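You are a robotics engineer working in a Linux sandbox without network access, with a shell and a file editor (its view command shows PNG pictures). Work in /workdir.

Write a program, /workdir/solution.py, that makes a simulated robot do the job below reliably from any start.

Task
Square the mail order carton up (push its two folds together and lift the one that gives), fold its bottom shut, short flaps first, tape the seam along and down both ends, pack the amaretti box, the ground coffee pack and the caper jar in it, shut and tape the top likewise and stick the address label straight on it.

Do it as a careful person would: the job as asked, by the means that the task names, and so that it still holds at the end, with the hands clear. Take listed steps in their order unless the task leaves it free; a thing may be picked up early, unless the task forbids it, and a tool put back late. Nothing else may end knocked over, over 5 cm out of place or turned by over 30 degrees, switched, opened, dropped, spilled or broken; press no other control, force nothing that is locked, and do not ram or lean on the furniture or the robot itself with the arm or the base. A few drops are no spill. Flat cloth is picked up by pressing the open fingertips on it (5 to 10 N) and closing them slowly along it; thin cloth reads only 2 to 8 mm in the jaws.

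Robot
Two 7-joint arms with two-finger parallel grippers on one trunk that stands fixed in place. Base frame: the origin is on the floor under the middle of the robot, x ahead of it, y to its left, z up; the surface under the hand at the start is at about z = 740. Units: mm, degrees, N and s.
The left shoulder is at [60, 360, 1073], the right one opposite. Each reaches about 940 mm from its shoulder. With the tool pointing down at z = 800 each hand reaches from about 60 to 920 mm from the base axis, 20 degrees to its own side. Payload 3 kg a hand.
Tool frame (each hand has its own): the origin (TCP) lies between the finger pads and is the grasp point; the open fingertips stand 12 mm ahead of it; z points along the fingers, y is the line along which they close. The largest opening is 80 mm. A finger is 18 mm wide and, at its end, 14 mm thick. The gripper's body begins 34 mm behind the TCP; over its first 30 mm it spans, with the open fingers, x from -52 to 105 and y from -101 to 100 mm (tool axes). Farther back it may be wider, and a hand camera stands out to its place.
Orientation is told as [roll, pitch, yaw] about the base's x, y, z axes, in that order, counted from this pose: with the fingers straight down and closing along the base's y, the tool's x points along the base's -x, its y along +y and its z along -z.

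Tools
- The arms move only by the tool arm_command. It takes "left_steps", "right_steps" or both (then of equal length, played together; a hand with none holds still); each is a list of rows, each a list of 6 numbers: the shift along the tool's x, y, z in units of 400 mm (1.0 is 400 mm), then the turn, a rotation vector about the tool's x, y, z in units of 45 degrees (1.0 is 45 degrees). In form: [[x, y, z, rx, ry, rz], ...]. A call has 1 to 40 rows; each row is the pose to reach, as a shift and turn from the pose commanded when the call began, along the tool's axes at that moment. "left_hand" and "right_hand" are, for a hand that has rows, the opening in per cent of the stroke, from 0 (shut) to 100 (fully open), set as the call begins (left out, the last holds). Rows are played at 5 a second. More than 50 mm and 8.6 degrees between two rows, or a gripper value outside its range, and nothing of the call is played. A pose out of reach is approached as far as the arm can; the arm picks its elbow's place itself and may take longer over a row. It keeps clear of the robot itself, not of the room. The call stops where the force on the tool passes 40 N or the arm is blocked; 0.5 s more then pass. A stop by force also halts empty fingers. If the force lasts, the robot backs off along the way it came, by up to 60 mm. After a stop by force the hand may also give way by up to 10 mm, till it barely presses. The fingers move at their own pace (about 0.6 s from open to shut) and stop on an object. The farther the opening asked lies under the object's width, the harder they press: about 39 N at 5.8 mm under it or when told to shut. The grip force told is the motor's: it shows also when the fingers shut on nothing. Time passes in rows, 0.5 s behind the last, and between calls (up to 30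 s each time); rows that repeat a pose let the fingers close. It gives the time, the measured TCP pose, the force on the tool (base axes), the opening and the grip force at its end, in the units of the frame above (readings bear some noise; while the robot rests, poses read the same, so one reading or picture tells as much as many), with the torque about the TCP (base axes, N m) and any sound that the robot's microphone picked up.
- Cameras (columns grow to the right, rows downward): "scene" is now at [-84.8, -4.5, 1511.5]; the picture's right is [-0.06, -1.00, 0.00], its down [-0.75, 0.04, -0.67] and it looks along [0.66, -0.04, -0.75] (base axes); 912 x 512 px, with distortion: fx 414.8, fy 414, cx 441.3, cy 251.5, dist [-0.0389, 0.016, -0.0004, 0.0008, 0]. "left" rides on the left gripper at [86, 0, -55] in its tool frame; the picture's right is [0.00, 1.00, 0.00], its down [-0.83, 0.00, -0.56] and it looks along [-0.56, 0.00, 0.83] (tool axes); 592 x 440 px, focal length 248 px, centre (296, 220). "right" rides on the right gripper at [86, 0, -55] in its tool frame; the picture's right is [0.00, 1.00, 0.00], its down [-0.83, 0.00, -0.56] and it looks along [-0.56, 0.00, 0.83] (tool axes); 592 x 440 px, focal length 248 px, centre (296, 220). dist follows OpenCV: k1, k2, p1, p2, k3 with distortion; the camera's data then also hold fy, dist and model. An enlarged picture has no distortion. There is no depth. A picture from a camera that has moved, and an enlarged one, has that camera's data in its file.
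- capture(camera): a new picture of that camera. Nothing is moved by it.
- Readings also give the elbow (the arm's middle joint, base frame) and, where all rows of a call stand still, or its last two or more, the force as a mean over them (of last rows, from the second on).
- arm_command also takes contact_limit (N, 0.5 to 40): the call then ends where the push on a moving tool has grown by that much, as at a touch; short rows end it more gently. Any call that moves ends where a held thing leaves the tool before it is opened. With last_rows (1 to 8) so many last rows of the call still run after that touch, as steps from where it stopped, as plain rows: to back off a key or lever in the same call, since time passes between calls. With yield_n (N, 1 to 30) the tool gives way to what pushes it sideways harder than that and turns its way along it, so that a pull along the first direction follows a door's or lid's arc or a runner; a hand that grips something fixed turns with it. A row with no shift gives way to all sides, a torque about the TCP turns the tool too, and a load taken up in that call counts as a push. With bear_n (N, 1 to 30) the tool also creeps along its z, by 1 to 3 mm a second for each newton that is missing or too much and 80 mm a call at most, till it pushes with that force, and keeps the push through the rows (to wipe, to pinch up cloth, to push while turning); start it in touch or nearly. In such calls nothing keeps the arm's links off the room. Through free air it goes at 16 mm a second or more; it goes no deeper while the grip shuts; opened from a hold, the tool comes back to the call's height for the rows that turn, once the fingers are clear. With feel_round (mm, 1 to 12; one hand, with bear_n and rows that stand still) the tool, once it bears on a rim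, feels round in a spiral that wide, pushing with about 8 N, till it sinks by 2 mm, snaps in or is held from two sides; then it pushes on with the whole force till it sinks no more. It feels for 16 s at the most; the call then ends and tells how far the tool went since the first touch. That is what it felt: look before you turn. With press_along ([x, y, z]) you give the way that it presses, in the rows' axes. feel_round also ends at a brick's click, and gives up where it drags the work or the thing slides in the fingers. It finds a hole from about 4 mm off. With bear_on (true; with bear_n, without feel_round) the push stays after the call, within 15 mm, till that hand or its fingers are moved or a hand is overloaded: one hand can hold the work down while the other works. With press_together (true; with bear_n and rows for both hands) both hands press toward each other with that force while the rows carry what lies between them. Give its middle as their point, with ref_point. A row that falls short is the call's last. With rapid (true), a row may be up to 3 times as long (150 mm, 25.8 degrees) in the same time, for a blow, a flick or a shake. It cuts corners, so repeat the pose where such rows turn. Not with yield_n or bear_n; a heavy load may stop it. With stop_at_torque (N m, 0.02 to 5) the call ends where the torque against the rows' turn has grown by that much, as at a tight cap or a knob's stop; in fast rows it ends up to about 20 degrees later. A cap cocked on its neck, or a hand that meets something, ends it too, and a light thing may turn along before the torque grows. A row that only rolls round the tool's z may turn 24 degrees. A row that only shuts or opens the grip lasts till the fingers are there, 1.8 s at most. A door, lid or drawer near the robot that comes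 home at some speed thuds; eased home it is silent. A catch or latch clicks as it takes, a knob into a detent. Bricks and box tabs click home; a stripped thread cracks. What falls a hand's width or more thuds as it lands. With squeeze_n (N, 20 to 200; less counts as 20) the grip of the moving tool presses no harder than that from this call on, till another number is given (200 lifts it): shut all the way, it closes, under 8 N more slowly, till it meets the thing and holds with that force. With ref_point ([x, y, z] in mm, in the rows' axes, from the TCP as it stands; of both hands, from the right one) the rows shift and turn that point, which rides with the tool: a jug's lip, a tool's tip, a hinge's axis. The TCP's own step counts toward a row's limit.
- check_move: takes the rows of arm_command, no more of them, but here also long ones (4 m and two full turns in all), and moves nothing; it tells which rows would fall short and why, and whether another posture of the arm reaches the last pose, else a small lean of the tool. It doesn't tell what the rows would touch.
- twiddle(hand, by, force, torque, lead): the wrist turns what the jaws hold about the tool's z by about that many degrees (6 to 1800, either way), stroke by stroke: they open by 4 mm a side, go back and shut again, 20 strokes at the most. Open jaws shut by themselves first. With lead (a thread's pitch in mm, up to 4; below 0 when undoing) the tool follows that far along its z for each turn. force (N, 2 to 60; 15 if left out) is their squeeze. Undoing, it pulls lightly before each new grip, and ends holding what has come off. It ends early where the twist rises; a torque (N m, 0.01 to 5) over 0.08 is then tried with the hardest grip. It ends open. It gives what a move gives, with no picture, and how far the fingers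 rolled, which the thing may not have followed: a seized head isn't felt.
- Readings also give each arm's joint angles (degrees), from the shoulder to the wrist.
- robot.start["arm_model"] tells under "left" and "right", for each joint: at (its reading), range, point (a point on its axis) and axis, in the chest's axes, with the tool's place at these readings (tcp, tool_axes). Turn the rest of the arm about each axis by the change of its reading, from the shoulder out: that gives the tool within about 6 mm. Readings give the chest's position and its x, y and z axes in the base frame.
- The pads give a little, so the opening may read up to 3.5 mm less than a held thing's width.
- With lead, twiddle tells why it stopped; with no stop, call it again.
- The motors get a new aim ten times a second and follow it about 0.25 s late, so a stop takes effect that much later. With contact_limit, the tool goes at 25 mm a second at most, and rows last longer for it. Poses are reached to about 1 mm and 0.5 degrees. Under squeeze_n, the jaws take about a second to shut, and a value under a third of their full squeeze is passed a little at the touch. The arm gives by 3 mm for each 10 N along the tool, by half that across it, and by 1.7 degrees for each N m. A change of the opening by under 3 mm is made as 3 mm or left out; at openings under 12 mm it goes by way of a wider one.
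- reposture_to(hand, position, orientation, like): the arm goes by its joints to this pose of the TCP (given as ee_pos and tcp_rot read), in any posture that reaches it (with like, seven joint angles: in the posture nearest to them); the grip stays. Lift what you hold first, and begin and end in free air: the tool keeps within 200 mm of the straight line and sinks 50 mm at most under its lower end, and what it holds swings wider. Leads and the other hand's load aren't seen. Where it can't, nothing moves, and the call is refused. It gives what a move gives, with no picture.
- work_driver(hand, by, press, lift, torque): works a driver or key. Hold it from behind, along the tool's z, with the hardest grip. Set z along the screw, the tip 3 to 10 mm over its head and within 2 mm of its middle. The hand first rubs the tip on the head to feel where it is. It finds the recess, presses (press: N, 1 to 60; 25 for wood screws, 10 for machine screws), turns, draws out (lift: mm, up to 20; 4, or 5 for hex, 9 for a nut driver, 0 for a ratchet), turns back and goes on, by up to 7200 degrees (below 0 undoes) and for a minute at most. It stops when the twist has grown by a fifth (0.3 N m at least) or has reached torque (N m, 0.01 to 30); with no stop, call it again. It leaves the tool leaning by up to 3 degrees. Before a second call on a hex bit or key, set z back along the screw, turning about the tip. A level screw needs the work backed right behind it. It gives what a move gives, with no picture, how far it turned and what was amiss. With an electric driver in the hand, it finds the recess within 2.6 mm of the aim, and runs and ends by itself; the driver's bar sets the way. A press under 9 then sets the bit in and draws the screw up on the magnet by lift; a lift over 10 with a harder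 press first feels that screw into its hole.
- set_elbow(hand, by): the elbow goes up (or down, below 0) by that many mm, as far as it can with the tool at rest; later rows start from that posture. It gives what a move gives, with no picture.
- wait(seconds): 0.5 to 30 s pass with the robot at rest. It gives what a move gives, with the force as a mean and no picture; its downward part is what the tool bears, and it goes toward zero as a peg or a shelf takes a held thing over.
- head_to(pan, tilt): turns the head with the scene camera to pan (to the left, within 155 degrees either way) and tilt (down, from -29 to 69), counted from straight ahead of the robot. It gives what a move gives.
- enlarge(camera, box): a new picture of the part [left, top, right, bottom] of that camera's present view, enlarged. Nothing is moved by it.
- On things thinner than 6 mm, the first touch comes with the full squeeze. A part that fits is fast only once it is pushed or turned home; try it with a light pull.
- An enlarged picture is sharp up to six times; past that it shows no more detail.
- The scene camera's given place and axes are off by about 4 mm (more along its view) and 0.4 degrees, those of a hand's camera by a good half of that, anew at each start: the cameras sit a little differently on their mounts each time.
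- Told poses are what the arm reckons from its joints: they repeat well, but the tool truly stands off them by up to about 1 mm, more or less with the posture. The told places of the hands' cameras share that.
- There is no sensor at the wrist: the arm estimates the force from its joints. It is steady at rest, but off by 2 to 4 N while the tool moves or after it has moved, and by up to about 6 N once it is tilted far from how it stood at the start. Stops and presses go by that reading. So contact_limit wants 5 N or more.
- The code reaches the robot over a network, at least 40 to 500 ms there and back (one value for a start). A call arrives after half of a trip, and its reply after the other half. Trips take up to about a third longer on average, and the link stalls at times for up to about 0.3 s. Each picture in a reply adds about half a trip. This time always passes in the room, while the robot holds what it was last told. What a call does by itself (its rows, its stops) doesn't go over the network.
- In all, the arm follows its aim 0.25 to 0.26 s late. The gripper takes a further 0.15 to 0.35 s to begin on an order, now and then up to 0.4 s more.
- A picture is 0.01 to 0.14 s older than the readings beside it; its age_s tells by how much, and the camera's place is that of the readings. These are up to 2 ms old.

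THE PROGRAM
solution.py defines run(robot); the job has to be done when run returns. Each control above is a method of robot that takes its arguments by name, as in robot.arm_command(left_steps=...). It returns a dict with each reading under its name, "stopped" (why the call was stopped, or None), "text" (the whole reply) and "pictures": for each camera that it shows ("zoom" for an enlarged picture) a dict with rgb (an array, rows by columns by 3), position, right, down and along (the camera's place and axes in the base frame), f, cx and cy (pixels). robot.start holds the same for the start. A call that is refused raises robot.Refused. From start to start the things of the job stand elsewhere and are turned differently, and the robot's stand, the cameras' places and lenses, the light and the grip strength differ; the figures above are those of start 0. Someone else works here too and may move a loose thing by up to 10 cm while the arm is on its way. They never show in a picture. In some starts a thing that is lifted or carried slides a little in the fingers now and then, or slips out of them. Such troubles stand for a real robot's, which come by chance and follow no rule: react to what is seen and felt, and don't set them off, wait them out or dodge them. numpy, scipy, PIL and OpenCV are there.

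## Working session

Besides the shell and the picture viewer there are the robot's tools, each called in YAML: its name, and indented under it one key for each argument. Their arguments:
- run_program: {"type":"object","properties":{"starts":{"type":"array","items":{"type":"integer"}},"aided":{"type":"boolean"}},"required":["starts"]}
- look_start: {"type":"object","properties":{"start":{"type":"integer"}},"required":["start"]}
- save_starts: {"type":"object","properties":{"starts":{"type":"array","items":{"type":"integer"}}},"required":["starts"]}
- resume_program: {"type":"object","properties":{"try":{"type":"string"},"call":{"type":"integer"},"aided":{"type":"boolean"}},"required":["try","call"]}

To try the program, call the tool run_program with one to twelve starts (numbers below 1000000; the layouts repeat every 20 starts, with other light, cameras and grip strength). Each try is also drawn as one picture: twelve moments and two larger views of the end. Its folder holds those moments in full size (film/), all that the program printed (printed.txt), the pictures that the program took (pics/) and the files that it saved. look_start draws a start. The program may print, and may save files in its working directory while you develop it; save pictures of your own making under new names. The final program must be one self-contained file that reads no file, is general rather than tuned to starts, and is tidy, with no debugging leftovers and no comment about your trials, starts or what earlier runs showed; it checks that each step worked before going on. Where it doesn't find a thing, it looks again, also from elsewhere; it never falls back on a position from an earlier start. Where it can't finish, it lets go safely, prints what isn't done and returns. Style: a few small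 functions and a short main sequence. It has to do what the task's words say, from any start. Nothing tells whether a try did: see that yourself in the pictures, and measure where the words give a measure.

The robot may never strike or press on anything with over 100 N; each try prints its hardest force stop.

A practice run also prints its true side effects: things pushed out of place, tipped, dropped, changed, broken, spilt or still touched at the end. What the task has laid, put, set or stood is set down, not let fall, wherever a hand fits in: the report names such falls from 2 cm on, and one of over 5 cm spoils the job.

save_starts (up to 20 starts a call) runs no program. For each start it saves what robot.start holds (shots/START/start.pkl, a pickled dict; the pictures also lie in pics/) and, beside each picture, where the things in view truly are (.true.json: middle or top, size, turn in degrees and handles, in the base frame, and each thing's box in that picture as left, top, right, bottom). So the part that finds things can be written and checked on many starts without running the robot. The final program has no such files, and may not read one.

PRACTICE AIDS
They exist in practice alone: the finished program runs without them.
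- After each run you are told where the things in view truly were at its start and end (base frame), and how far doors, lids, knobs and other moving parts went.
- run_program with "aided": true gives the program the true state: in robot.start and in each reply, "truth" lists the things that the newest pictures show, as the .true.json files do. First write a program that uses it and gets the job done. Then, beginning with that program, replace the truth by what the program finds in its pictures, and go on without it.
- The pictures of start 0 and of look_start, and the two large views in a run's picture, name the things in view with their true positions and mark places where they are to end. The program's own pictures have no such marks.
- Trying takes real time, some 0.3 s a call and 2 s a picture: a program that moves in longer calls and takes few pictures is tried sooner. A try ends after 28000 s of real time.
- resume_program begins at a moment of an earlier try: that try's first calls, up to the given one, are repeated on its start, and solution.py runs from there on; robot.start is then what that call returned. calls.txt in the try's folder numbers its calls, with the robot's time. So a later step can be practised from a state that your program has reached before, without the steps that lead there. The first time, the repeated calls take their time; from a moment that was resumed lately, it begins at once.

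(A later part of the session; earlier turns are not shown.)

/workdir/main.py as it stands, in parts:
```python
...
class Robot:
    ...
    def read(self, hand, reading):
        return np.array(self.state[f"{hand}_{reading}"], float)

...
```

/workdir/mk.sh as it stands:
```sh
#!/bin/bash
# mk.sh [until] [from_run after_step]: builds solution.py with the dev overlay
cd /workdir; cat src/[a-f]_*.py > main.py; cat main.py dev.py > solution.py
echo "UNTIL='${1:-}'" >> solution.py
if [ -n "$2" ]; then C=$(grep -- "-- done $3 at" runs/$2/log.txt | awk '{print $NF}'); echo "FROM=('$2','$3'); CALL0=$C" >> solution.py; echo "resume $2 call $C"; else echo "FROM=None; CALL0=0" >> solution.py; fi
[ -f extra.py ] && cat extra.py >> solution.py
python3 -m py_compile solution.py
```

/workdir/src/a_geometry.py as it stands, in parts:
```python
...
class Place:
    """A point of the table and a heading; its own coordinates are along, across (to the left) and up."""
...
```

```bash
cd /workdir; sed -n 441,846p src/e_steps.py; cat src/f_main.py
```

```text
    grasp_gun(robot, propped(start.moved(-85).pose(*GUN_GRIP)))
    robot.shift(RIGHT, np.r_[end.xy - start.xy, 0], step=8)
    release_gun(robot)


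def swing_gun(robot, end, there, roll):
    """Lets the gun hang from its handle's end, rolls it about the leaning fingers and lays it there."""
    def over(nose, slope):
        return there.pose(nose - 285 * cos(slope), -16, 29 + 285 * sin(slope), yaw=roll, pitch=-30)

    robot.move(RIGHT, within_reach(RIGHT, end, 330).pose(0, 0, 330), there.pose(-80, -16, 330), step=15)
    robot.move(RIGHT, *[there.pose(-80, -16, 330, yaw, pitch=-30) for yaw in (0, roll)], step=15)
    robot.move(RIGHT, *[over(-30, slope) for slope in range(80, 34, -5)], over(153, 0), step=8)


def room_at_gun(bench, grasp):
    return min(body_room(bench.tall_points(bench.carton), grasp), spare_reach(RIGHT, grasp) + 40)


def free_stray_gun(robot, bench, handle, end):
    """Draws the gun by its roll to where its handle's end can be taken. If even the roll is hemmed in, the carton
    has to go aside first."""
    def merit(way):
        on_the_way = min(room_at_gun(bench, press.shifted(share * way)) for share in (0.3, 0.6, 1))
        there = end.shifted(way)
        room = min(room_at_gun(bench, there), 4 * on_the_way, min(press.x + way[0], there.x) - bench.front, 50)
        return room - 0.05 * distance(there.xy, bench.gun.xy)

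    sight_carton(robot, bench, short=90, long=40)
    press = max((Place(*handle.moved(124).xy, yaw) for yaw in wrist_yaws(RIGHT, 0, 15)),
                key=lambda place: min(room_at_gun(bench, place), 40) - 0.01 * abs(place.yaw))
    if room_at_gun(bench, press) > 8:
        way = max(disc(130, [0]), key=merit)
        draw_along(robot, RIGHT, press, (35, 120), way, 12)
        bench.stray_gun = bench.stray_gun.shifted(way)
    else:
        require(within(bench.taping, 80)(bench.carton), "the tape gun lies where the hand can't get at it")
        slide_carton(robot, bench, bench.carton.moved(0, 55))


def sight_stray_gun(robot, bench):
    """Gives the handle's place and tells if the gun lies on its plate."""
    def finder(picture):
        handle = find_gun_handle(picture, within(bench.stray_gun, 350))
        return handle and (handle, find_gun(picture, within(handle, 190)) is not None)

    for _ in range(2):  # the second look is from over the handle, which may slope
        viewpoint = Place(*bench.stray_gun.xy, wrap(bench.stray_gun.yaw, 180, 20)).moved(-70)
        handle, on_plate = search(finder, "tape gun", robot, RIGHT, viewpoint, 280)
        bench.stray_gun = handle.moved(87)
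    return handle, on_plate


def right_stray_gun(robot, bench):
    """Brings the gun that slipped out round till it lies free and on its plate, nose ahead."""
    for _ in range(7):
        handle, on_plate = sight_stray_gun(robot, bench)
        end, backward = Place(*handle.moved(-45).xy, wrap(handle.yaw, 180, 20)), abs(wrap(handle.yaw - 20)) > 90
        if on_plate and not backward and body_room(bench.tall_points(bench.taping), handle.moved(45)) > 15:
            return
        if room_at_gun(bench, end) < 10:
            free_stray_gun(robot, bench, handle, end)
        elif grasp_gun(robot, end.pose(0, 0, 23), squeeze=20) > 28:  # it stands on edge
            homeward = -np.sign(end.local((*SHOULDER[RIGHT], 0))[1])
            robot.move(RIGHT, end.pose(0, 0, 65), end.pose(0, 0, 65, roll=40 * homeward), step=6)
        else:
            bench.stray_gun = Place(*handy(bench.gun).xy, -30)
            swing_gun(robot, end, bench.stray_gun, 180 * (on_plate == backward))
        release_gun(robot)
        robot.rest(RIGHT)


def take_gun(robot, bench):
    place = sight_gun(robot, bench.stray_gun or bench.gun)
    if not bench.stray_gun:
        bench.gun = place
    if handy(place) != place:
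        drag_gun(robot, place, handy(place))
        place = sight_gun(robot, handy(place))
    grasp_gun(robot, propped(place.pose(*GUN_GRIP)))
    require(shows_handle(robot.picture(RIGHT), place), "the tape gun has been moved")


def return_gun(robot, bench):
    grasp = propped(handy(bench.gun).pose(*GUN_GRIP))
    robot.move(RIGHT, offset(grasp, 130 * Z), offset(grasp, 30 * Z))
    robot.move(RIGHT, grasp, step=4, contact_limit=10)
    release_gun(robot)
    bench.stray_gun = None
    if handy(bench.gun) != bench.gun:
        drag_gun(robot, handy(bench.gun), bench.gun)
    robot.rest(RIGHT)


@contextmanager
def using_gun(robot, bench):
    """Lifts the tape gun and lays it back, also after a trouble. If it slips out, it is looked for under the hand."""
    take_gun(robot, bench)
    try:
        robot.shift(RIGHT, 70 * Z, step=10)
        yield
        return_gun(robot, bench)
    except Trouble:
        if robot.holds(RIGHT):
            robot.rest(LEFT)
            robot.shift(RIGHT, (0, -150, 120), step=20)
            return_gun(robot, bench)
        else:
            bench.stray_gun = Place(*robot.aim[RIGHT][0][:2])
        raise


def hold_long_flaps(robot, bench):
    """The left hand straddles the seam and wipes both long flaps down; the right one looks from the side."""
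    box, rim = bench.carton, bench.rim
    robot.move(LEFT, box.pose(-70, 0, rim + 130), box.pose(-70, 0, rim + 85), grip=80)
    robot.call("set_elbow", hand=LEFT, by=80)  # takes the forearm out of the right elbow's way
    robot.move(LEFT, box.pose(-70, 0, rim + 56), step=6)
    for fold in range(50, 91, 10):
        out, up = WIDTH - 60 * sin(fold) + 2 * cos(fold), 60 * cos(fold) + 2 * sin(fold) + TIP - 3 * (fold == 90)
        robot.move(LEFT, box.pose(-70, 0, rim + up), step=4, grip=2 * out)
    robot.move(RIGHT, box.pose(30, -170, rim + 190, yaw=90))
    picture, shut = robot.picture(RIGHT), carton_shape(90, 90, 90, bench.upright)
    seen, _, match = picture.fit(picture.carton_mask(bench.upright), lambda: shut, box)
    require(match > 0.75 and distance(seen.xy, box.xy) < 15, "the long flaps did not go down")


class Roller:
    """Leads the gun's roller round the carton: its places are (along, up from the top, the handle's tilt, across)."""

    def __init__(self, robot, box, rim):
        self.robot, self.box, self.top = robot, box, rim + 2
        self.felt = np.zeros(3)  # the carton's offset from where it was seen, in its own axes

    def pose(self, along, up, tilt, across=0):
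        return self.box.pose(*self.felt + (along, across, self.top + up), yaw=-90, roll=90, pitch=-tilt)

    def grasp(self, place):
        return propped(offset(self.pose(*place), tool=ROLLER))

    def reaches(self, *places):
        """Tells if the arm gets there, with the handle's end clear of the arm's own column."""
        ends = [offset(self.pose(*place), tool=HANDLE_END)[0][:2] for place in places]
        return distance(ends, SHOULDER[RIGHT]).min() > 78 and self.robot.reaches(RIGHT, *map(self.grasp, places))

    def roll(self, *places, step=4):
        self.robot.move(RIGHT, *map(self.grasp, places), step=step)

    def push(self, place, outward):
        """Goes there and tells the carton's push, from the wrist's force and torque together."""
        self.roll(place)
        way = self.box.axes @ outward
        lever = np.cross(self.pose(*place)[0] - self.robot.aim[RIGHT][0], way) / 1000
        force, torque = self.robot.read(RIGHT, "ft_force"), self.robot.read(RIGHT, "ft_torque")
        return (force @ way + 50 * torque @ lever) / (1 + 50 * lever @ lever)

    def press(self, outward, clear, give, *places):
        """Creeps up to a face from so far off, then goes deeper from place to place till it presses firmly.
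        give is how far the gun yields in the hand for a newton."""
        self.felt += clear * outward
        pushes = []
        while len(pushes) < 4 or pushes[-1] < np.mean(pushes[:3]) + 2:
            require(len(pushes) < 20, "the roller does not meet the carton")
            self.felt -= 1.5 * outward
            pushes.append(self.push(places[0], outward))
        for place in places:
            self.felt -= give * np.clip(np.mean(pushes[:3]) + 5.5 - pushes[-1], 0, 2.2) * outward
            pushes.append(self.push(place, outward))


def run_tape(robot, box, rim):
    """Rolls tape up the far end, along the seam and down the near end, and cuts it."""
    roller = Roller(robot, box, rim)
    roller.roll((40, 80 - rim, 45, -280), (40, 50, 30, -230), (110, 45, 10, -60), (140, 25, 0), step=30)
    roller.roll((140, -48, 0), step=12)
    roller.press(X, 17, 1.6, *[(116, up, 0) for up in (-48, -48, -48, -48, -48, -38, -27, -15)])
    roller.roll((116, 0, 0), (117, 7, 3), (114, 14, 6))
    roller.felt *= 0
    roller.roll((103, 20, 10))
    roller.press(Z, 12, 0.7, *[(along, 10, 10) for along in (103, 103, 103, 103, 97, 91, 85)])
    roller.roll((70, 9, 10), step=5)
    robot.shift(LEFT, 30 * Z, step=5)
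    robot.shift(LEFT, box.axes @ (0, 170, 60), step=25, grip=80)
    roller.roll((-80, 9, 12), step=5)
    robot.move(LEFT, from_side(box, LEFT, 30, 82, rim + 53, 40))
    robot.move(LEFT, from_side(box, LEFT, 30, 52, rim + 18, 40), step=10)
    robot.move(LEFT, from_side(box, LEFT, 30, 52, rim + 1, 40), step=2)
    roller.roll((-116, 10, 11), (-124, 14, 11), (-136, 11, 11), (-136, -4, 15), (-136, -10, 50))
    # The flatter the gun lies, the harder it can press without prising the fingers apart.
    tilt = next((tilt for tilt in (74, 68, 62, 56) if roller.reaches((-149, -9, tilt), (-125, -49, tilt))), 50)
    roller.press(-X, 19, 1, *[(-122, up, tilt) for up in (-9, -9, -9, -17, -25, -33, -41, -49, -49)])
    roller.roll((-122, -50, 42), (-124, -50, 36), (-128, -50, 27))
    robot.shift(RIGHT, box.axes @ (-20, 0, 0), step=4)
    robot.shift(RIGHT, (-10, -70, 20), step=10)
    robot.shift(LEFT, (0, 20, 30), step=8)
    robot.shift(RIGHT, (0, -150, 60))
    robot.rest(LEFT)


def is_taped(robot, bench):
    """Looks at the strip from above and from beyond each end, where it has to stand out from the wall."""
    sight_carton(robot, bench, short=90, long=90)
    box, rim = bench.carton, bench.rim
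    seam, ends = box.world(block(range(-100, 101, 5), (-8, 8), [rim + 4])), []
    covered = robot.picture(RIGHT).shows("tape", seam)
    for end, yaw in ((-1, 0), (1, 180)):
        robot.move(RIGHT, box.pose(end * 110, 0, rim + 150, yaw))
        picture = robot.picture(RIGHT)
        covered |= picture.shows("tape", seam)
        strip, wall = (picture.tones_at(box.world(block([end * 115], (-out, out), range(rim - 12, rim - 32, -2))))
                       for out in (8, 45))
        ends.append(distance(strip[:, :2], wall[:, :2]) > 0.055)
    return min(part.mean() for part in (covered, *ends)) > 0.8


def tape_seam(robot, bench):
    if bench.stray_gun:
        right_stray_gun(robot, bench)
    slide_to_taping_place(robot, bench)
    robot.rest(RIGHT)
    hold_long_flaps(robot, bench)
    with using_gun(robot, bench):
        run_tape(robot, bench.carton, bench.rim)
    require(is_taped(robot, bench), "the tape does not cover the seam and both ends")


# ---------------------------------------------------------------- turning over and packing

def quarter_turn(robot, start, end, tip, grasp, axes):
    """Squeezes the carton between the hands at grasp (along and up from its middle) and tips it away from the robot."""
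    places = between(start, end, 91)

    def squeeze(hand, angle, clear, lift):
        tipped = places[angle].axes @ turn(Y, angle)
        middle = places[angle].world((middle_height(tip + angle) + lift) * Z)
        return middle + tipped @ (grasp[0], SIDE[hand] * (91.8 + clear), grasp[1]), tipped @ axes[hand]

    robot.both(squeeze, (0, 40, 30), grip=40)
    robot.both(squeeze, (0, 10, 0), step=20)
    robot.both(squeeze, (0, -4, 0), (0, -4, 12), step=3)
    robot.both(squeeze, *[(angle, -4, 12) for angle in range(5, 91, 5)], step=20)
    push = robot.read(LEFT, "ft_force") - robot.read(RIGHT, "ft_force")
    require(push[1] > 5, "the carton slipped from between the hands")
    robot.both(squeeze, (90, -4, 1), (90, 10, 1), step=3)
    robot.both(squeeze, (90, 40, 30), step=25)


def sight_tipped_carton(robot, bench):
    """Tells how far the carton has been tipped from bottom up: 0, 90 or 180."""
    return sight_shape(robot, bench, tipped_shape, ([90], [180 * bench.upright]), 470)[0]


def turn_over(robot, bench):
    """Tips the carton onto its far end and on onto its bottom; it ends on its spot."""
    tip = sight_tipped_carton(robot, bench)
    box, spot, origin = bench.carton, bench.spot, Place(0, 0)
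    if tip < 180:
        robot.both(lambda hand: from_side(box, hand, -68, 170, 290, 40), ())
        if tip < 90:
            near = box.moved(-68)  # the squeeze turns the carton about this point, to where the wrists can follow
            box = Place(near.x, near.y, min(near.yaw, 20)).moved(68)
            axes = {hand: from_side(origin, hand, 0, 0, 0, 82)[1] for hand in SIDE}
            quarter_turn(robot, box, spot, 0, (-68, 75), axes)
            box = bench.carton = spot
        bench.upright = True
        axes = {hand: turn(Y, -90) @ from_side(origin, hand, 0, 0, 0, 78)[1] @ turn(Z, 180) for hand in SIDE}
        quarter_turn(robot, box, spot, 90, (-15.5, 68), axes)
        robot.both(lambda hand: (spot.world((30, SIDE[hand] * 170, 230)), robot.aim[hand][1]), ())
        robot.both(lambda hand: spot.pose(0, SIDE[hand] * 230, 300), ())
        robot.rest(LEFT)
    require(sight_tipped_carton(robot, bench) == 180, "the carton is not upright")


PACKING = {  # the hand's (along, across, yaw) as it passes the flaps' tips and at the end, and its last height
    "amaretti box": ((-38, 15, -180), (-57, 15, -180), 77),
    "ground coffee pack": ((38, 15, 0), (60, 15, 0), 77),
    "caper jar": ((3, -20, -45), (3, -41, -90), 69),
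}


def is_packed(robot, bench, name):
    """Looks into the carton for one of the goods that was last held over it."""
    box, (colour, size, _) = bench.carton, GOODS[name]
    along, across, _ = box.local(bench.goods[name].world(0 * Z))
    if abs(along) > LENGTH or abs(across) > WIDTH:
        return False
    robot.move(LEFT, box.pose(along, across, CARRY, PACKING[name][1][2]))
    floor = box.world(block(range(-100, 101, 4), range(-64, 65, 4), [size[2] + 7]))
    return robot.picture(LEFT).shows(colour, floor).sum() * 4 ** 2 > 0.2 * size[0] * size[1]


def lower_into_carton(robot, bench, name):
    entry, end, low = PACKING[name]

    def at(where, up):
        return bench.carton.pose(*where[:2], up, where[2])

    with carrying(robot, bench, name, LEFT, CARRY):
        robot.move(LEFT, offset(at(entry, CARRY), 150 * bench.carton.axes[:, 1]), at(entry, CARRY), at(entry, 185))
        robot.move(LEFT, at(entry, 135), at(end, 118), at(end, low), step=5, contact_limit=15)
        require(robot.aim[LEFT][0][2] < TABLE + low + 14, f"the {name} does not go into the carton")
    robot.grip(robot.read(LEFT, "opening") + 9, LEFT, bear_n=12)
    bench.goods[name] = bench.carton.moved(*end[:2])
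    robot.shift(LEFT, 60 * Z, step=12)


def pack_good(robot, bench, name):
    if is_packed(robot, bench, name):
        return
    sight_good(robot, bench, name, choose_hand(bench.goods[name]))
    if min(choose_grasp(bench, name, LEFT)[1], spare_reach(LEFT, bench.goods[name])) < -5:
        park_good(robot, bench, name, [(bench.carton, (-130, 130), (-160, 160))])
    robot.rest(LEFT)
    sight_carton(robot, bench, long=-52)
    robot.rest(RIGHT)
    lower_into_carton(robot, bench, name)
    require(is_packed(robot, bench, name), f"the {name} is not in the carton")


def pack_goods(robot, bench):
    robot.rest(RIGHT)
    for name in list(bench.goods):
        attempt(pack_good, robot, bench, name)
        del bench.goods[name]
    robot.rest(LEFT)


# ---------------------------------------------------------------- the label

def clear_the_feeder(robot, bench):
    """Pushes the carton to the right as far as the hand needs to get at the label."""
    sight_carton(robot, bench, short=90, long=90)
    for shift in range(0, 200, 10):
        there = bench.carton.moved(0, -shift)
        points = carton_points(there)
        room = min(gap(points, bench.label, (-235, -57), (-50, 50)), gap(points, bench.label, (-150, -57), (-115, 0)))
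        if room > 10 or gap(bench.gun_points(), there, (-114, 114), (-78, 78)) < 30:
            break
    if shift:
        slide_carton(robot, bench, there)
        sight_carton(robot, bench, short=90, long=90)


def peel_label(robot, bench):
    def finder(picture):
        return find_label(picture, within(bench.label, 200))
    bench.label = search(finder, "label", robot, RIGHT, bench.label.moved(-40), 270)

    def pinch(along, up):
        return bench.label.pose(along, 0, up, yaw=90, pitch=-40)

    robot.move(RIGHT, bench.carton.pose(-60, -60, 320, yaw=90), pinch(-125, 260), pinch(-115, 150), grip=30)
    robot.move(RIGHT, pinch(-83, 99), step=15)
    robot.move(RIGHT, pinch(-53, 80), step=4)
    robot.move(RIGHT, pinch(-48, 86), step=3, grip=16)
    robot.move(RIGHT, pinch(-41, 100), step=3)
    robot.grip(0, RIGHT, squeeze_n=20)
    robot.move(RIGHT, pinch(-60, 107), pinch(-82, 130), pinch(-85, 160), step=5)
    robot.move(RIGHT, pinch(-85, 250), step=15)


def lay_label(robot, box):
    """Lays the label lengthwise on the left half of the top, from its far end, which the left hand pins down."""
    def held(along, up):
        return box.pose(along, 36, WALL + up, yaw=90, pitch=-30)

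    def pin(out, up):
        return from_side(box.moved(46, 58, -10), LEFT, 0, out, WALL + up, 45)

    robot.move(RIGHT, held(10, 142), step=25)
    robot.move(RIGHT, held(10, 105), held(2, 94), held(-12, 79), held(-26, 60), held(-35, 44), held(-40, 32), step=4)
    robot.move(LEFT, pin(190, 150), pin(85, 80), grip=0)
    robot.move(LEFT, pin(23, 30), pin(0, 18), step=20)
    robot.move(LEFT, pin(0, 5.4), step=3)
    robot.grip(16, RIGHT)
    robot.move(RIGHT, held(-56, 32), step=3)
    with suppress(OutOfReach):
        robot.move(RIGHT, held(-85, 57), step=8)
        robot.move(RIGHT, box.pose(-85, -20, 270, yaw=90), step=25)
    robot.rest(RIGHT)
    robot.shift(LEFT, 25 * Z, step=8)
    robot.rest(LEFT)


def press_label(robot, label):
    robot.move(RIGHT, label.pose(0, 0, WALL + 90), grip=0)
    for along in (40, 0, -40):
        robot.move(RIGHT, label.pose(along, 0, WALL + 30), step=20)
        robot.move(RIGHT, label.pose(along, 0, WALL + TIP - 1), label.pose(along, 0, WALL + 30), step=3)


def label_on_carton(robot, box):
    robot.move(RIGHT, box.pose(0, 36, 330))
    return find_label(robot.picture(RIGHT), within(box, 90), WALL + 4)


def stick_label(robot, bench):
    if label_on_carton(robot, bench.carton) is None:
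        clear_the_feeder(robot, bench)
        peel_label(robot, bench)
        lay_label(robot, bench.carton)
    label = label_on_carton(robot, bench.carton)
    require(label is not None, "the label is not on the carton")
    require(abs(wrap(label.yaw - bench.carton.yaw, 180)) < 8, "the label is not straight")
    press_label(robot, label)
    robot.rest(RIGHT)


# ---------------------------------------------------------------- the job

STEPS = (make_room, open_carton, stand_carton_up, square_carton, fold_short_bottom_flaps, fold_long_bottom_flaps,
         tape_seam, turn_over, splay_top, pack_goods, fold_top, tape_seam, stick_label)


def attempt(step, robot, *arguments):
    """Does a step; after a trouble, the hands let go and it begins again with a new look."""
    for _ in range(6):
        try:
            return step(robot, *arguments)
        except Trouble as trouble:
            print(f"{step.__name__}: {trouble}")
            robot.let_go()
    raise GivenUp


def run(controls):
    robot, to_do = Robot(controls), list(STEPS)
    try:
        bench = attempt(survey, robot)
        while to_do:
            attempt(to_do[0], robot, bench)
            to_do.pop(0)
    except GivenUp:
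        print("Not done:", ", ".join(step.__name__.replace("_", " ") for step in to_do))
```

```bash
cd /workdir; cat > extra.py <<'E'
CALL0=131
_DO=DO
def DO(step, robot, bench):
    if step.__name__=='tape_bottom': bench.stray_gun=Place(626.6,-456.9)
    _DO(step, robot, bench)
E
./mk.sh tape_bottom 106_start129 fold_long_bottom_flaps; tail -30 runs/106_start129/calls.txt | head -3; grep -n "^\[13[0-3]\]" runs/106_start129/log.txt | cut -c1-220
```

```text
resume 106_start129 call 103
158 374.8 s capture
159 377.9 s arm_command
160 379.9 s arm_command
168:[130] rest:501 t=326 l p[ 451.5  418.7 1101.1] r[0 0 0] F[-0.5  1.6  1.8] T[-11  -6 -14] o44.2 g0 e1390 [  0 -28  -8 142  -4  66  -5] 
169:[131] rest:501 t=330 r p[ 450.4 -559.3 1099.4] r[0 0 0] F[1.  0.8 2. ] T[13  8 -4] o12.0 g0 e1397 [-15 -21 -11 136  -4  64 -24] 
170:[132] search:589 t=332 r p[ 556.9 -456.7 1019.8] r[0 0 0] F[ 0.  -0.5  1.3] T[24  4 23] o12.0 g0 e1393  
171:[133] picture right bbf=52 btf=1 bw=92 fbf=52 lbf=91 ltf=-1 lw=87 rbf=93 rtf=1 rw=87 C[ 559. -169.  871.] yaw 26.6 gun[696.0, -299.0, 789.0] y-7 t90 h[603.0, -288.0, 772.0]
```

resume_program:
  try: "106_start129"
  call: 131
  aided: true

```text
start 129: the program ran to its end; ended at 565 s after 116 calls; force stops 0; side effects: none; picture: runs/110_start129/film.png
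truly, at the start (base frame, mm): mail order carton middle [560.0, -135.0, 742.0], turned -90.0 degrees; amaretti box middle [468.0, 77.0, 765.0], turned 88.0 degrees; mail order carton inside top [510.0, -135.0, 818.0], turned -90.0 degrees; ground coffee pack middle [444.0, 243.0, 762.0], turned -133.0 degrees; caper jar middle [576.0, 191.0, 770.0], turned 104.0 degrees; address label middle [665.0, 150.0, 815.0], turned -90.0 degrees; label feeder middle [691.0, 150.0, 777.0], turned -90.0 degrees; mail order carton back wall middle [560.0, -285.0, 751.0], turned to 178.0 degrees (shut 90.0, open 0.0); mail order carton back top flap middle [654.0, -285.0, 751.0], turned to 0.0 degrees (shut 90.0, open 0.0); mail order carton back bottom flap middle [466.0, -285.0, 751.0], turned to 0.0 degrees (shut 90.0, open 0.0); mail order carton left wall middle [560.0, -100.0, 748.0], turned to 2.0 degrees (shut 90.0, open 0.0); mail order carton front top flap middle [654.0, -135.0, 742.0], turned to 0.0 degrees (shut 90.0, open 0.0); mail order carton front bottom flap middle [466.0, -135.0, 742.0], turned to 0.0 degrees (shut 90.0, open 0.0); mail order carton left top flap middle [650.0, -100.0, 748.0], turned to 0.0 degrees (shut 90.0, open 0.0); mail order carton left bottom flap middle [470.0, -100.0, 748.0], turned to 0.0 degrees (shut 90.0, open 0.0); red tape gun middle [634.0, -566.0, 769.0], turned 10.0 degrees
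truly, at the end (base frame, mm): mail order carton middle [522.0, -95.0, 871.0], turned -150.0 degrees; amaretti box middle [461.0, 99.0, 765.0], turned 180.0 degrees; mail order carton inside top [560.0, -162.0, 921.0], turned -150.0 degrees; ground coffee pack middle [444.0, 243.0, 762.0], turned -133.0 degrees; caper jar middle [576.0, 191.0, 770.0], turned 104.0 degrees; address label middle [665.0, 150.0, 815.0], turned -90.0 degrees; mail order carton left bottom flap middle [621.0, -126.0, 923.0], turned to 89.9 degrees (shut 90.0, open 0.0); mail order carton front bottom flap middle [541.0, -128.0, 927.0], turned to 90.2 degrees (shut 90.0, open 0.0); mail order carton back bottom flap middle [574.0, -198.0, 927.0], turned to 90.0 degrees (shut 90.0, open 0.0); mail order carton left wall middle [655.0, -108.0, 871.0], turned to 87.5 degrees (shut 90.0, open 0.0); mail order carton right bottom flap middle [494.0, -201.0, 921.0], turned to 92.8 degrees (shut 90.0, open 0.0); mail order carton back wall middle [592.0, -232.0, 871.0], turned to 92.5 degrees (shut 90.0, open 0.0); mail order carton left top flap middle [655.0, -108.0, 782.0], turned to -1.3 degrees (shut 90.0, open 0.0); mail order carton right wall middle [460.0, -219.0, 871.0], turned to 87.5 degrees (shut 90.0, open 0.0); mail order carton front top flap middle [523.0, -96.0, 778.0], turned to 2.0 degrees (shut 90.0, open 0.0); mail order carton right top flap middle [461.0, -218.0, 782.0], turned to 1.0 degrees (shut 90.0, open 0.0)
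truly, parts that move: mail order carton back wall turns from 90 (shut) to 0 (open) degrees: 178 at the start, 92.5 to 178 on the way, 92.5 at the end; mail order carton back top flap turns from 90 (shut) to 0 (open) degrees: 0 at the start, 0 to 1.6 on the way, 1 at the end; mail order carton back bottom flap turns from 90 (shut) to 0 (open) degrees: 0 at the start, 0 to 90.1 on the way, 90 at the end; mail order carton left wall turns from 90 (shut) to 0 (open) degrees: 2 at the start, 2 to 87.5 on the way, 87.5 at the end; mail order carton front top flap turns from 90 (shut) to 0 (open) degrees: 0 at the start, 0 to 2.1 on the way, 2 at the end; mail order carton front bottom flap turns from 90 (shut) to 0 (open) degrees: 0 at the start, 0 to 90.2 on the way, 90.2 at the end; mail order carton left top flap turns from 90 (shut) to 0 (open) degrees: 0 at the start, -1.3 to 0 on the way, -1.3 at the end; mail order carton left bottom flap turns from 90 (shut) to 0 (open) degrees: 0 at the start, 0 to 91.3 on the way, 89.9 at the end
reached tape_bottom call 247
clock 564.0 real 388 s
```

```bash
cd /workdir; cut -c1-190 runs/110_start129/log.txt | grep -v "shows" | head -60; grep -c TROUBLE runs/110_start129/log.txt
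```

```text
== tape_bottom
[132] search:598 t=332 r p[ 557.  -457.2 1019.2] r[0 0 0] F[ 0.1 -1.2 -0.3] T[ 8  6 -2] o12.0 g0 e1393  
[133] picture right bbf=52 btf=1 bw=92 fbf=52 lbf=91 ltf=-1 lw=87 rbf=93 rtf=1 rw=87 C[ 559. -169.  871.] yaw 26.6 gun[696.0, -299.0, 789.0] y-7 t90 h[603.0, -288.0, 772.0]
   saw tape gun (619.8 -284.8 5.6) False err -76.2 14.2 12.6 match 0.00
[134] search:598 t=334 r p[ 637.2 -284.6 1018. ] r[0 0 5] F[-0.4 -0.8  0.3] T[ 20 -10  16] o12.0 g0 e1372  
[135] picture right bbf=52 btf=1 bw=92 fbf=52 lbf=91 ltf=-1 lw=87 rbf=93 rw=87 C[ 559. -169.  871.] yaw 26.6 gun[696.0, -299.0, 789.0] y-7 t90 h[603.0, -288.0, 772.0]
   saw tape gun (616.0 -293.6 -7.2) False err -80.0 5.4 -0.2 match 0.00
[136] search:598 t=337 r p[ 513.8 -193.9 1211.5] r[ 0  0 26] F[ 0.4 -1.7  0.1] T[31 -5  9] o12.0 g0 e1399  
[137] picture right bbf=52 bw=92 fbf=52 ftf=1 lbf=91 lw=87 rbf=93 rtf=1 rw=87 C[ 559. -169.  871.] yaw 26.6 
   saw carton (560.8 -168.8 26.4) [87.9 95.2 52.9]  match 0.94
[138] draw_along:829 t=340 r p[ 738.7 -311.9  900.5] r[  0   0 -15] F[-0.9 -0.3  1.4] T[20  1 -1] o20.0 g0 e1289  
[139] draw_along:830 t=343 r p[ 738.2 -311.6  871.1] r[  0   0 -15] F[-0.2  1.6  2.4] T[11  2  0] o20.0 g0 e1278  stopped in row 10 (right hand): the force on the tool changed by as much as 
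[140] draw_along:832 t=350 r p[ 772.3 -437.6  824.5] r[  0   0 -15] F[-0.8 -1.3  1.1] T[ 40 -10   3] o20.0 g0 e1227  
[141] draw_along:833 t=352 r p[ 771.4 -437.4  893.8] r[  0   0 -15] F[-0.7 -0.5  0. ] T[21  2  2] o20.0 g0 e1259  
[142] release_gun:1203 t=355 r p[ 771.4 -437.4  893.8] r[  0   0 -15] F[-0.2 -0.2  0.1] T[21  5  5] o52.0 g0 e1259  
[143] release_gun:1204 t=356 r p[ 771.5 -437.6  953.4] r[  0   0 -15] F[ 1.4  0.1 -0.4] T[25  7 10] o52.0 g0 e1278  
[144] rest:504 t=360 r p[ 451.1 -560.5 1099.7] r[0 0 0] F[ 1.4  1.  -0.4] T[-3 11 -3] o52.0 g0 e1397 [-18 -20  -9 135  -3  65 -25] 
[145] search:598 t=363 r p[ 666.1 -421.9 1019.1] r[ 0  0 -7] F[ 0.9 -1.1  1.5] T[35 14 13] o52.0 g0 e1360  
[146] picture right bbf=52 btf=1 bw=92 fbf=52 lbf=91 ltf=-1 lw=87 rbf=93 rtf=1 rw=87 C[ 559. -169.  871.] yaw 26.6 
   saw tape gun (621.6 -401.2 -0.9) True err -84.4 -17.2 -0.9 match 0.62
[147] search:598 t=366 r p[ 638.7 -402.3 1019.1] r[ 0  0 -1] F[-0.2 -0.4  0.6] T[16 -3 -8] o52.0 g0 e1373  
[148] picture right bbf=52 btf=1 bw=92 fbf=52 lbf=91 ltf=-1 lw=87 rbf=93 rtf=1 rw=87 C[ 559. -169.  871.] yaw 26.6 
   saw tape gun (622.8 -401.1 -0.9) True err -83.2 -17.1 -0.9 match 0.68
[149] search:598 t=368 r p[ 511.5 -193.8 1212.4] r[ 0  0 27] F[-1.5 -0.7  1. ] T[ 20 -25  -5] o52.0 g0 e1399  
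[150] picture right bbf=52 bw=92 fbf=52 ftf=1 lbf=91 lw=87 rbf=93 rtf=1 rw=87 C[ 559. -169.  871.] yaw 26.6 
   saw carton (560.8 -168.8 27.3) [87.6 93.6 52.1]  match 0.95
[151] rest:504 t=373 r p[ 450.9 -559.8 1099.8] r[0 0 0] F[-0.6  1.6  1.7] T[-1 10  3] o52.0 g0 e1398 [-16 -20 -10 135  -4  65 -24] 
[152] hold_long_flaps:1324 t=377 l p[ 497.  -199.4 1012.1] r[ 0  0 27] F[-0.1  0.1  0.2] T[  0 -16   1] o80.0 g0 e1291 [ 33  34  26  81 -15  68  88] 
[153] hold_long_flaps:1325 t=379 l p[ 497.2 -199.3 1012.5] r[ 0  0 27] F[0.4 1.1 0.9] T[ 3  0 -6] o80.0 g0 e1297 [45 32 10 82 -6 67 82] 
[154] hold_long_flaps:1326 t=381 l p[ 497.3 -199.4  983.2] r[ 0  0 27] F[-0.4 -0.5  1.3] T[ 23 -21  -3] o80.0 g0 e1290 [45 34  9 84 -6 63 82] 
[155] hold_long_flaps:1329 t=383 l p[ 497.7 -199.9  978.8] r[ 0  0 27] F[-0.6 -0.3  2.8] T[15 -7  9] o64.0 g0 e1289 [45 34  9 84 -6 63 83] 
[156] hold_long_flaps:1329 t=384 l p[ 497.5 -200.4  972.1] r[ 0  0 27] F[-1.   0.1  5.2] T[  1 -17  12] o51.0 g0 e1286 [45 34  9 84 -6 62 83] 
[157] hold_long_flaps:1329 t=386 l p[ 497.6 -200.2  964.3] r[ 0  0 27] F[-1.9  1.6  6.8] T[ -6 -14  -4] o42.1 g0 e1285 [45 35  9 85 -6 61 83] 
[158] hold_long_flaps:1329 t=387 l p[ 497.5 -200.6  955.2] r[ 0  0 27] F[-1.9  0.6  7.4] T[-14   6  11] o34.9 g0 e1283 [45 35  9 85 -6 60 83] 
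[159] hold_long_flaps:1329 t=389 l p[ 497.6 -200.4  942.7] r[ 0  0 27] F[-0.7  0.9  8.7] T[ -6 -40   8] o31.4 g0 e1279 [45 36  9 86 -6 59 83] 
[160] hold_long_flaps:1330 t=393 r p[ 665.6 -306.8 1117.2] r[  0   0 117] F[-0.6 -0.5 -0.7] T[12 -2  0] o52.0 g0 e1372 [   5    9    0  100    0   71 -112] 
[161] picture right bbf=88 btf=1 bw=92 fbf=88 ftf=1 lbf=91 lw=87 rbf=93 rtf=1 rw=87 C[ 559.  -168.5  871. ] yaw 26.8 
   held at (560.2 -168.5 27.2) match 0.93
[162] search:598 t=398 r p[ 669.6 -401.6 1020.4] r[ 0  0 -1] F[0.  1.7 0. ] T[-2 19  8] o52.0 g0 e1361  
[163] picture right bbf=88 btf=1 bw=92 fbf=88 ftf=1 lbf=91 ltf=-1 lw=87 rbf=93 rtf=1 rw=87 C[ 559.  -168.5  871. ] yaw 26.8 
   saw tape gun (706.9 -384.7 -0.3)   match 0.63
[164] grasp_gun:1195 t=402 r p[ 666.1 -400.8  828.6] r[  0 -18   0] F[0.5 0.5 1. ] T[-5 22 13] o58.0 g0 e1306  
[165] grasp_gun:1196 t=405 r p[ 666.3 -399.9  768.9] r[  0 -18   0] F[ 1.1 -1.6 -0.4] T[21 22 25] o58.0 g0 e1270  
[166] grasp_gun:1197 t=408 r p[ 666.  -400.2  769.1] r[  0 -18   0] F[0.6 1.5 2.1] T[-25   2 -10] o22.0 g38 e1271  
[167] picture right bbf=88 bw=92 fbf=88 ftf=2 lbf=91 ltf=-1 lw=87 rbf=93 rtf=1 rw=87 C[ 559.  -168.5  871. ] yaw 26.8 
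[168] using_gun:1308 t=411 r p[ 665.9 -400.1  838.4] r[  0 -18   0] F[-0.8 -0.8 -3.4] T[ 9 36  3] o22.0 g39 e1312  
[169] run_tape:1382 t=418 r p[ 715.2  -89.3 1134.6] r[  0  72 -62] F[ 2.3 -3.  -4.3] T[25 -3 12] o22.0 g39 e1217  
[170] run_tape:1383 t=420 r p[ 714.6  -88.4 1062.2] r[  0  72 -62] F[ 2.  -0.9 -4.8] T[ 21 -30  29] o22.0 g38 e1200  
[171] run_tape:1384 t=422 r p[ 707.9  -93.  1061.9] r[  0  72 -62] F[ 3.1 -2.4 -7.4] T[ 52 -15  19] o22.0 g38 e1208  
   push 1.9 at (116, -48, 0) [15.5  0.   0. ]
[172] run_tape:1384 t=423 r p[ 706.3  -93.2 1062.4] r[  0  72 -62] F[ 2.  -2.1 -4.6] T[ 34 -28  20] o22.0 g38 e1211  
   push 1.7 at (116, -48, 0) [14.  0.  0.]
[173] run_tape:1384 t=424 r p[ 705.   -94.  1061.7] r[  0  72 -62] F[ 0.8 -2.8 -4.7] T[ 40 -36   3] o22.0 g38 e1212  
   push 1.5 at (116, -48, 0) [12.5  0.   0. ]
[174] run_tape:1384 t=425 r p[ 703.7  -94.6 1062.2] r[  0  72 -62] F[ 1.7 -4.2 -4.4] T[ 39 -32   4] o22.0 g39 e1213  
   push 1.4 at (116, -48, 0) [11.  0.  0.]
[175] run_tape:1384 t=426 r p[ 702.3  -95.2 1062.1] r[  0  72 -62] F[ 2.5 -3.6 -4. ] T[ 44 -26   7] o22.0 g38 e1215  
   push 1.7 at (116, -48, 0) [9.5 0.  0. ]
[176] run_tape:1384 t=427 r p[ 701.1  -96.3 1062. ] r[  0  72 -62] F[ 2.2 -3.8 -4.6] T[ 46 -12   8] o22.0 g38 e1216  
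   push 1.2 at (116, -48, 0) [8. 0. 0.]
0
```

View /workdir/runs/110_start129/film.png

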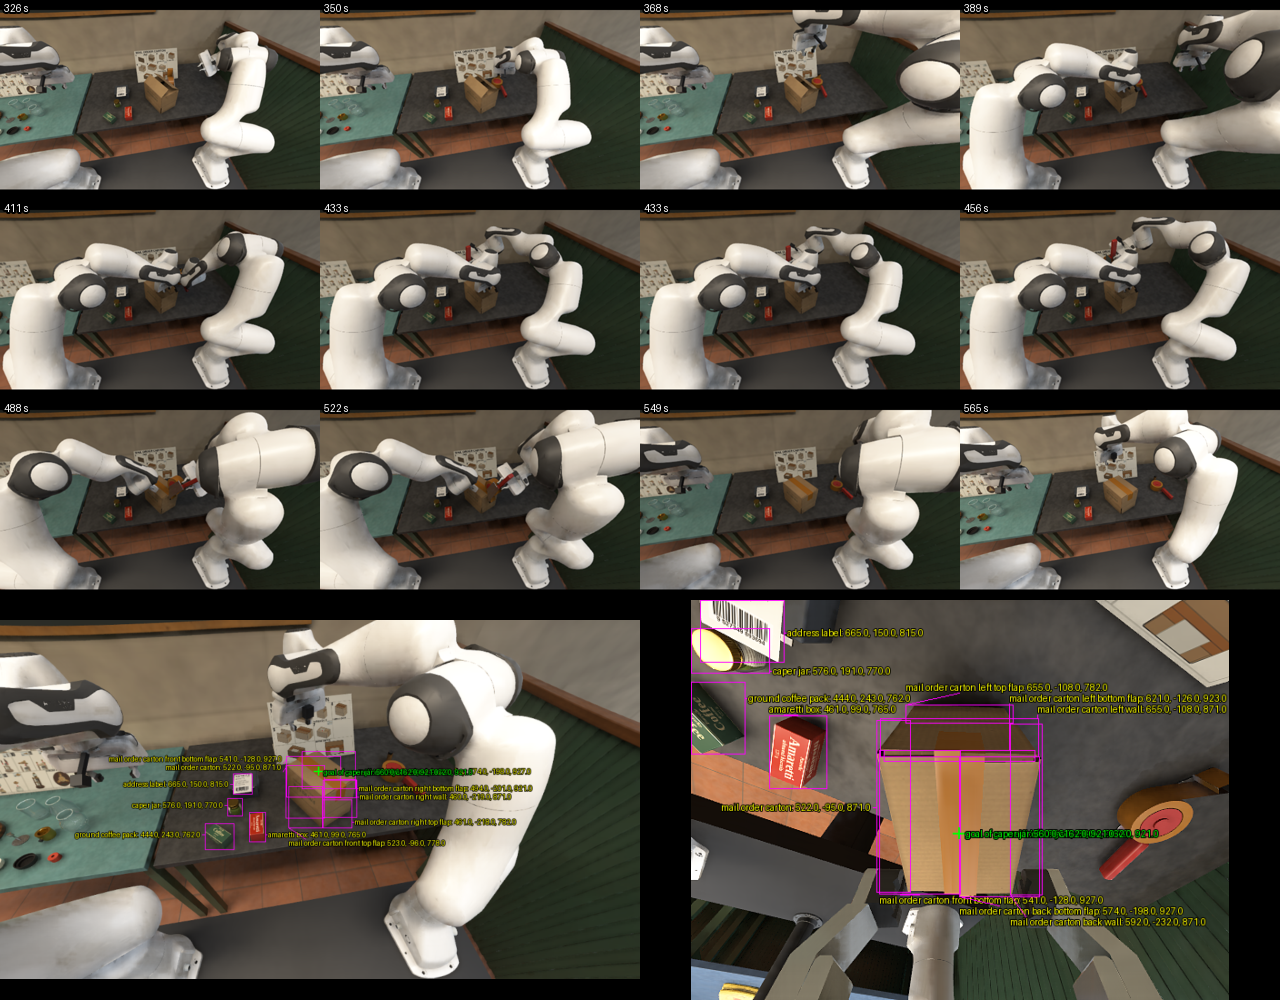

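```bash
cd /workdir; rm extra.py; ./mk.sh; cp main.py solution.py; cp -r src src_111; python3 - <<'E'
import ast,re,collections
s=open('solution.py').read()
t=ast.parse(s)
names=collections.Counter()
for n in ast.walk(t):
    if isinstance(n,ast.Name) and isinstance(n.ctx,ast.Load): names[n.id]+=1
    if isinstance(n,ast.Attribute): names[n.attr]+=1
defs=[]
for n in ast.walk(t):
    if isinstance(n,(ast.FunctionDef,ast.ClassDef)): defs.append(n.name)
    if isinstance(n,ast.Name) and isinstance(n.ctx,ast.Store): defs.append(n.id)
    if isinstance(n,ast.arg): defs.append(n.arg)
print('unused',sorted({d for d in defs if not names[d]}))
import builtins
known=set(defs)|set(dir(builtins))|{'np','cv2','Rotation','contextmanager','suppress','dataclass','refusal','trouble'}
print('undefined',sorted({n.id for n in ast.walk(t) if isinstance(n,ast.Name)}-known))
# unused args/locals per function
for f in ast.walk(t):
    if isinstance(f,ast.FunctionDef):
        used={n.id for n in ast.walk(f) if isinstance(n,ast.Name) and isinstance(n.ctx,ast.Load)}
        st={n.id for n in ast.walk(f) if isinstance(n,ast.Name) and isinstance(n.ctx,ast.Store)}|{a.arg for a in f.args.args}
        u=st-used-{'_','self'}
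        if u: print(f.name,u)
print('long',[i+1 for i,l in enumerate(s.split('\n')) if len(l)>120], len(s.split('\n')))
E
```

```text
unused ['_', '__init__', 'run']
undefined []
long [] 1643
```

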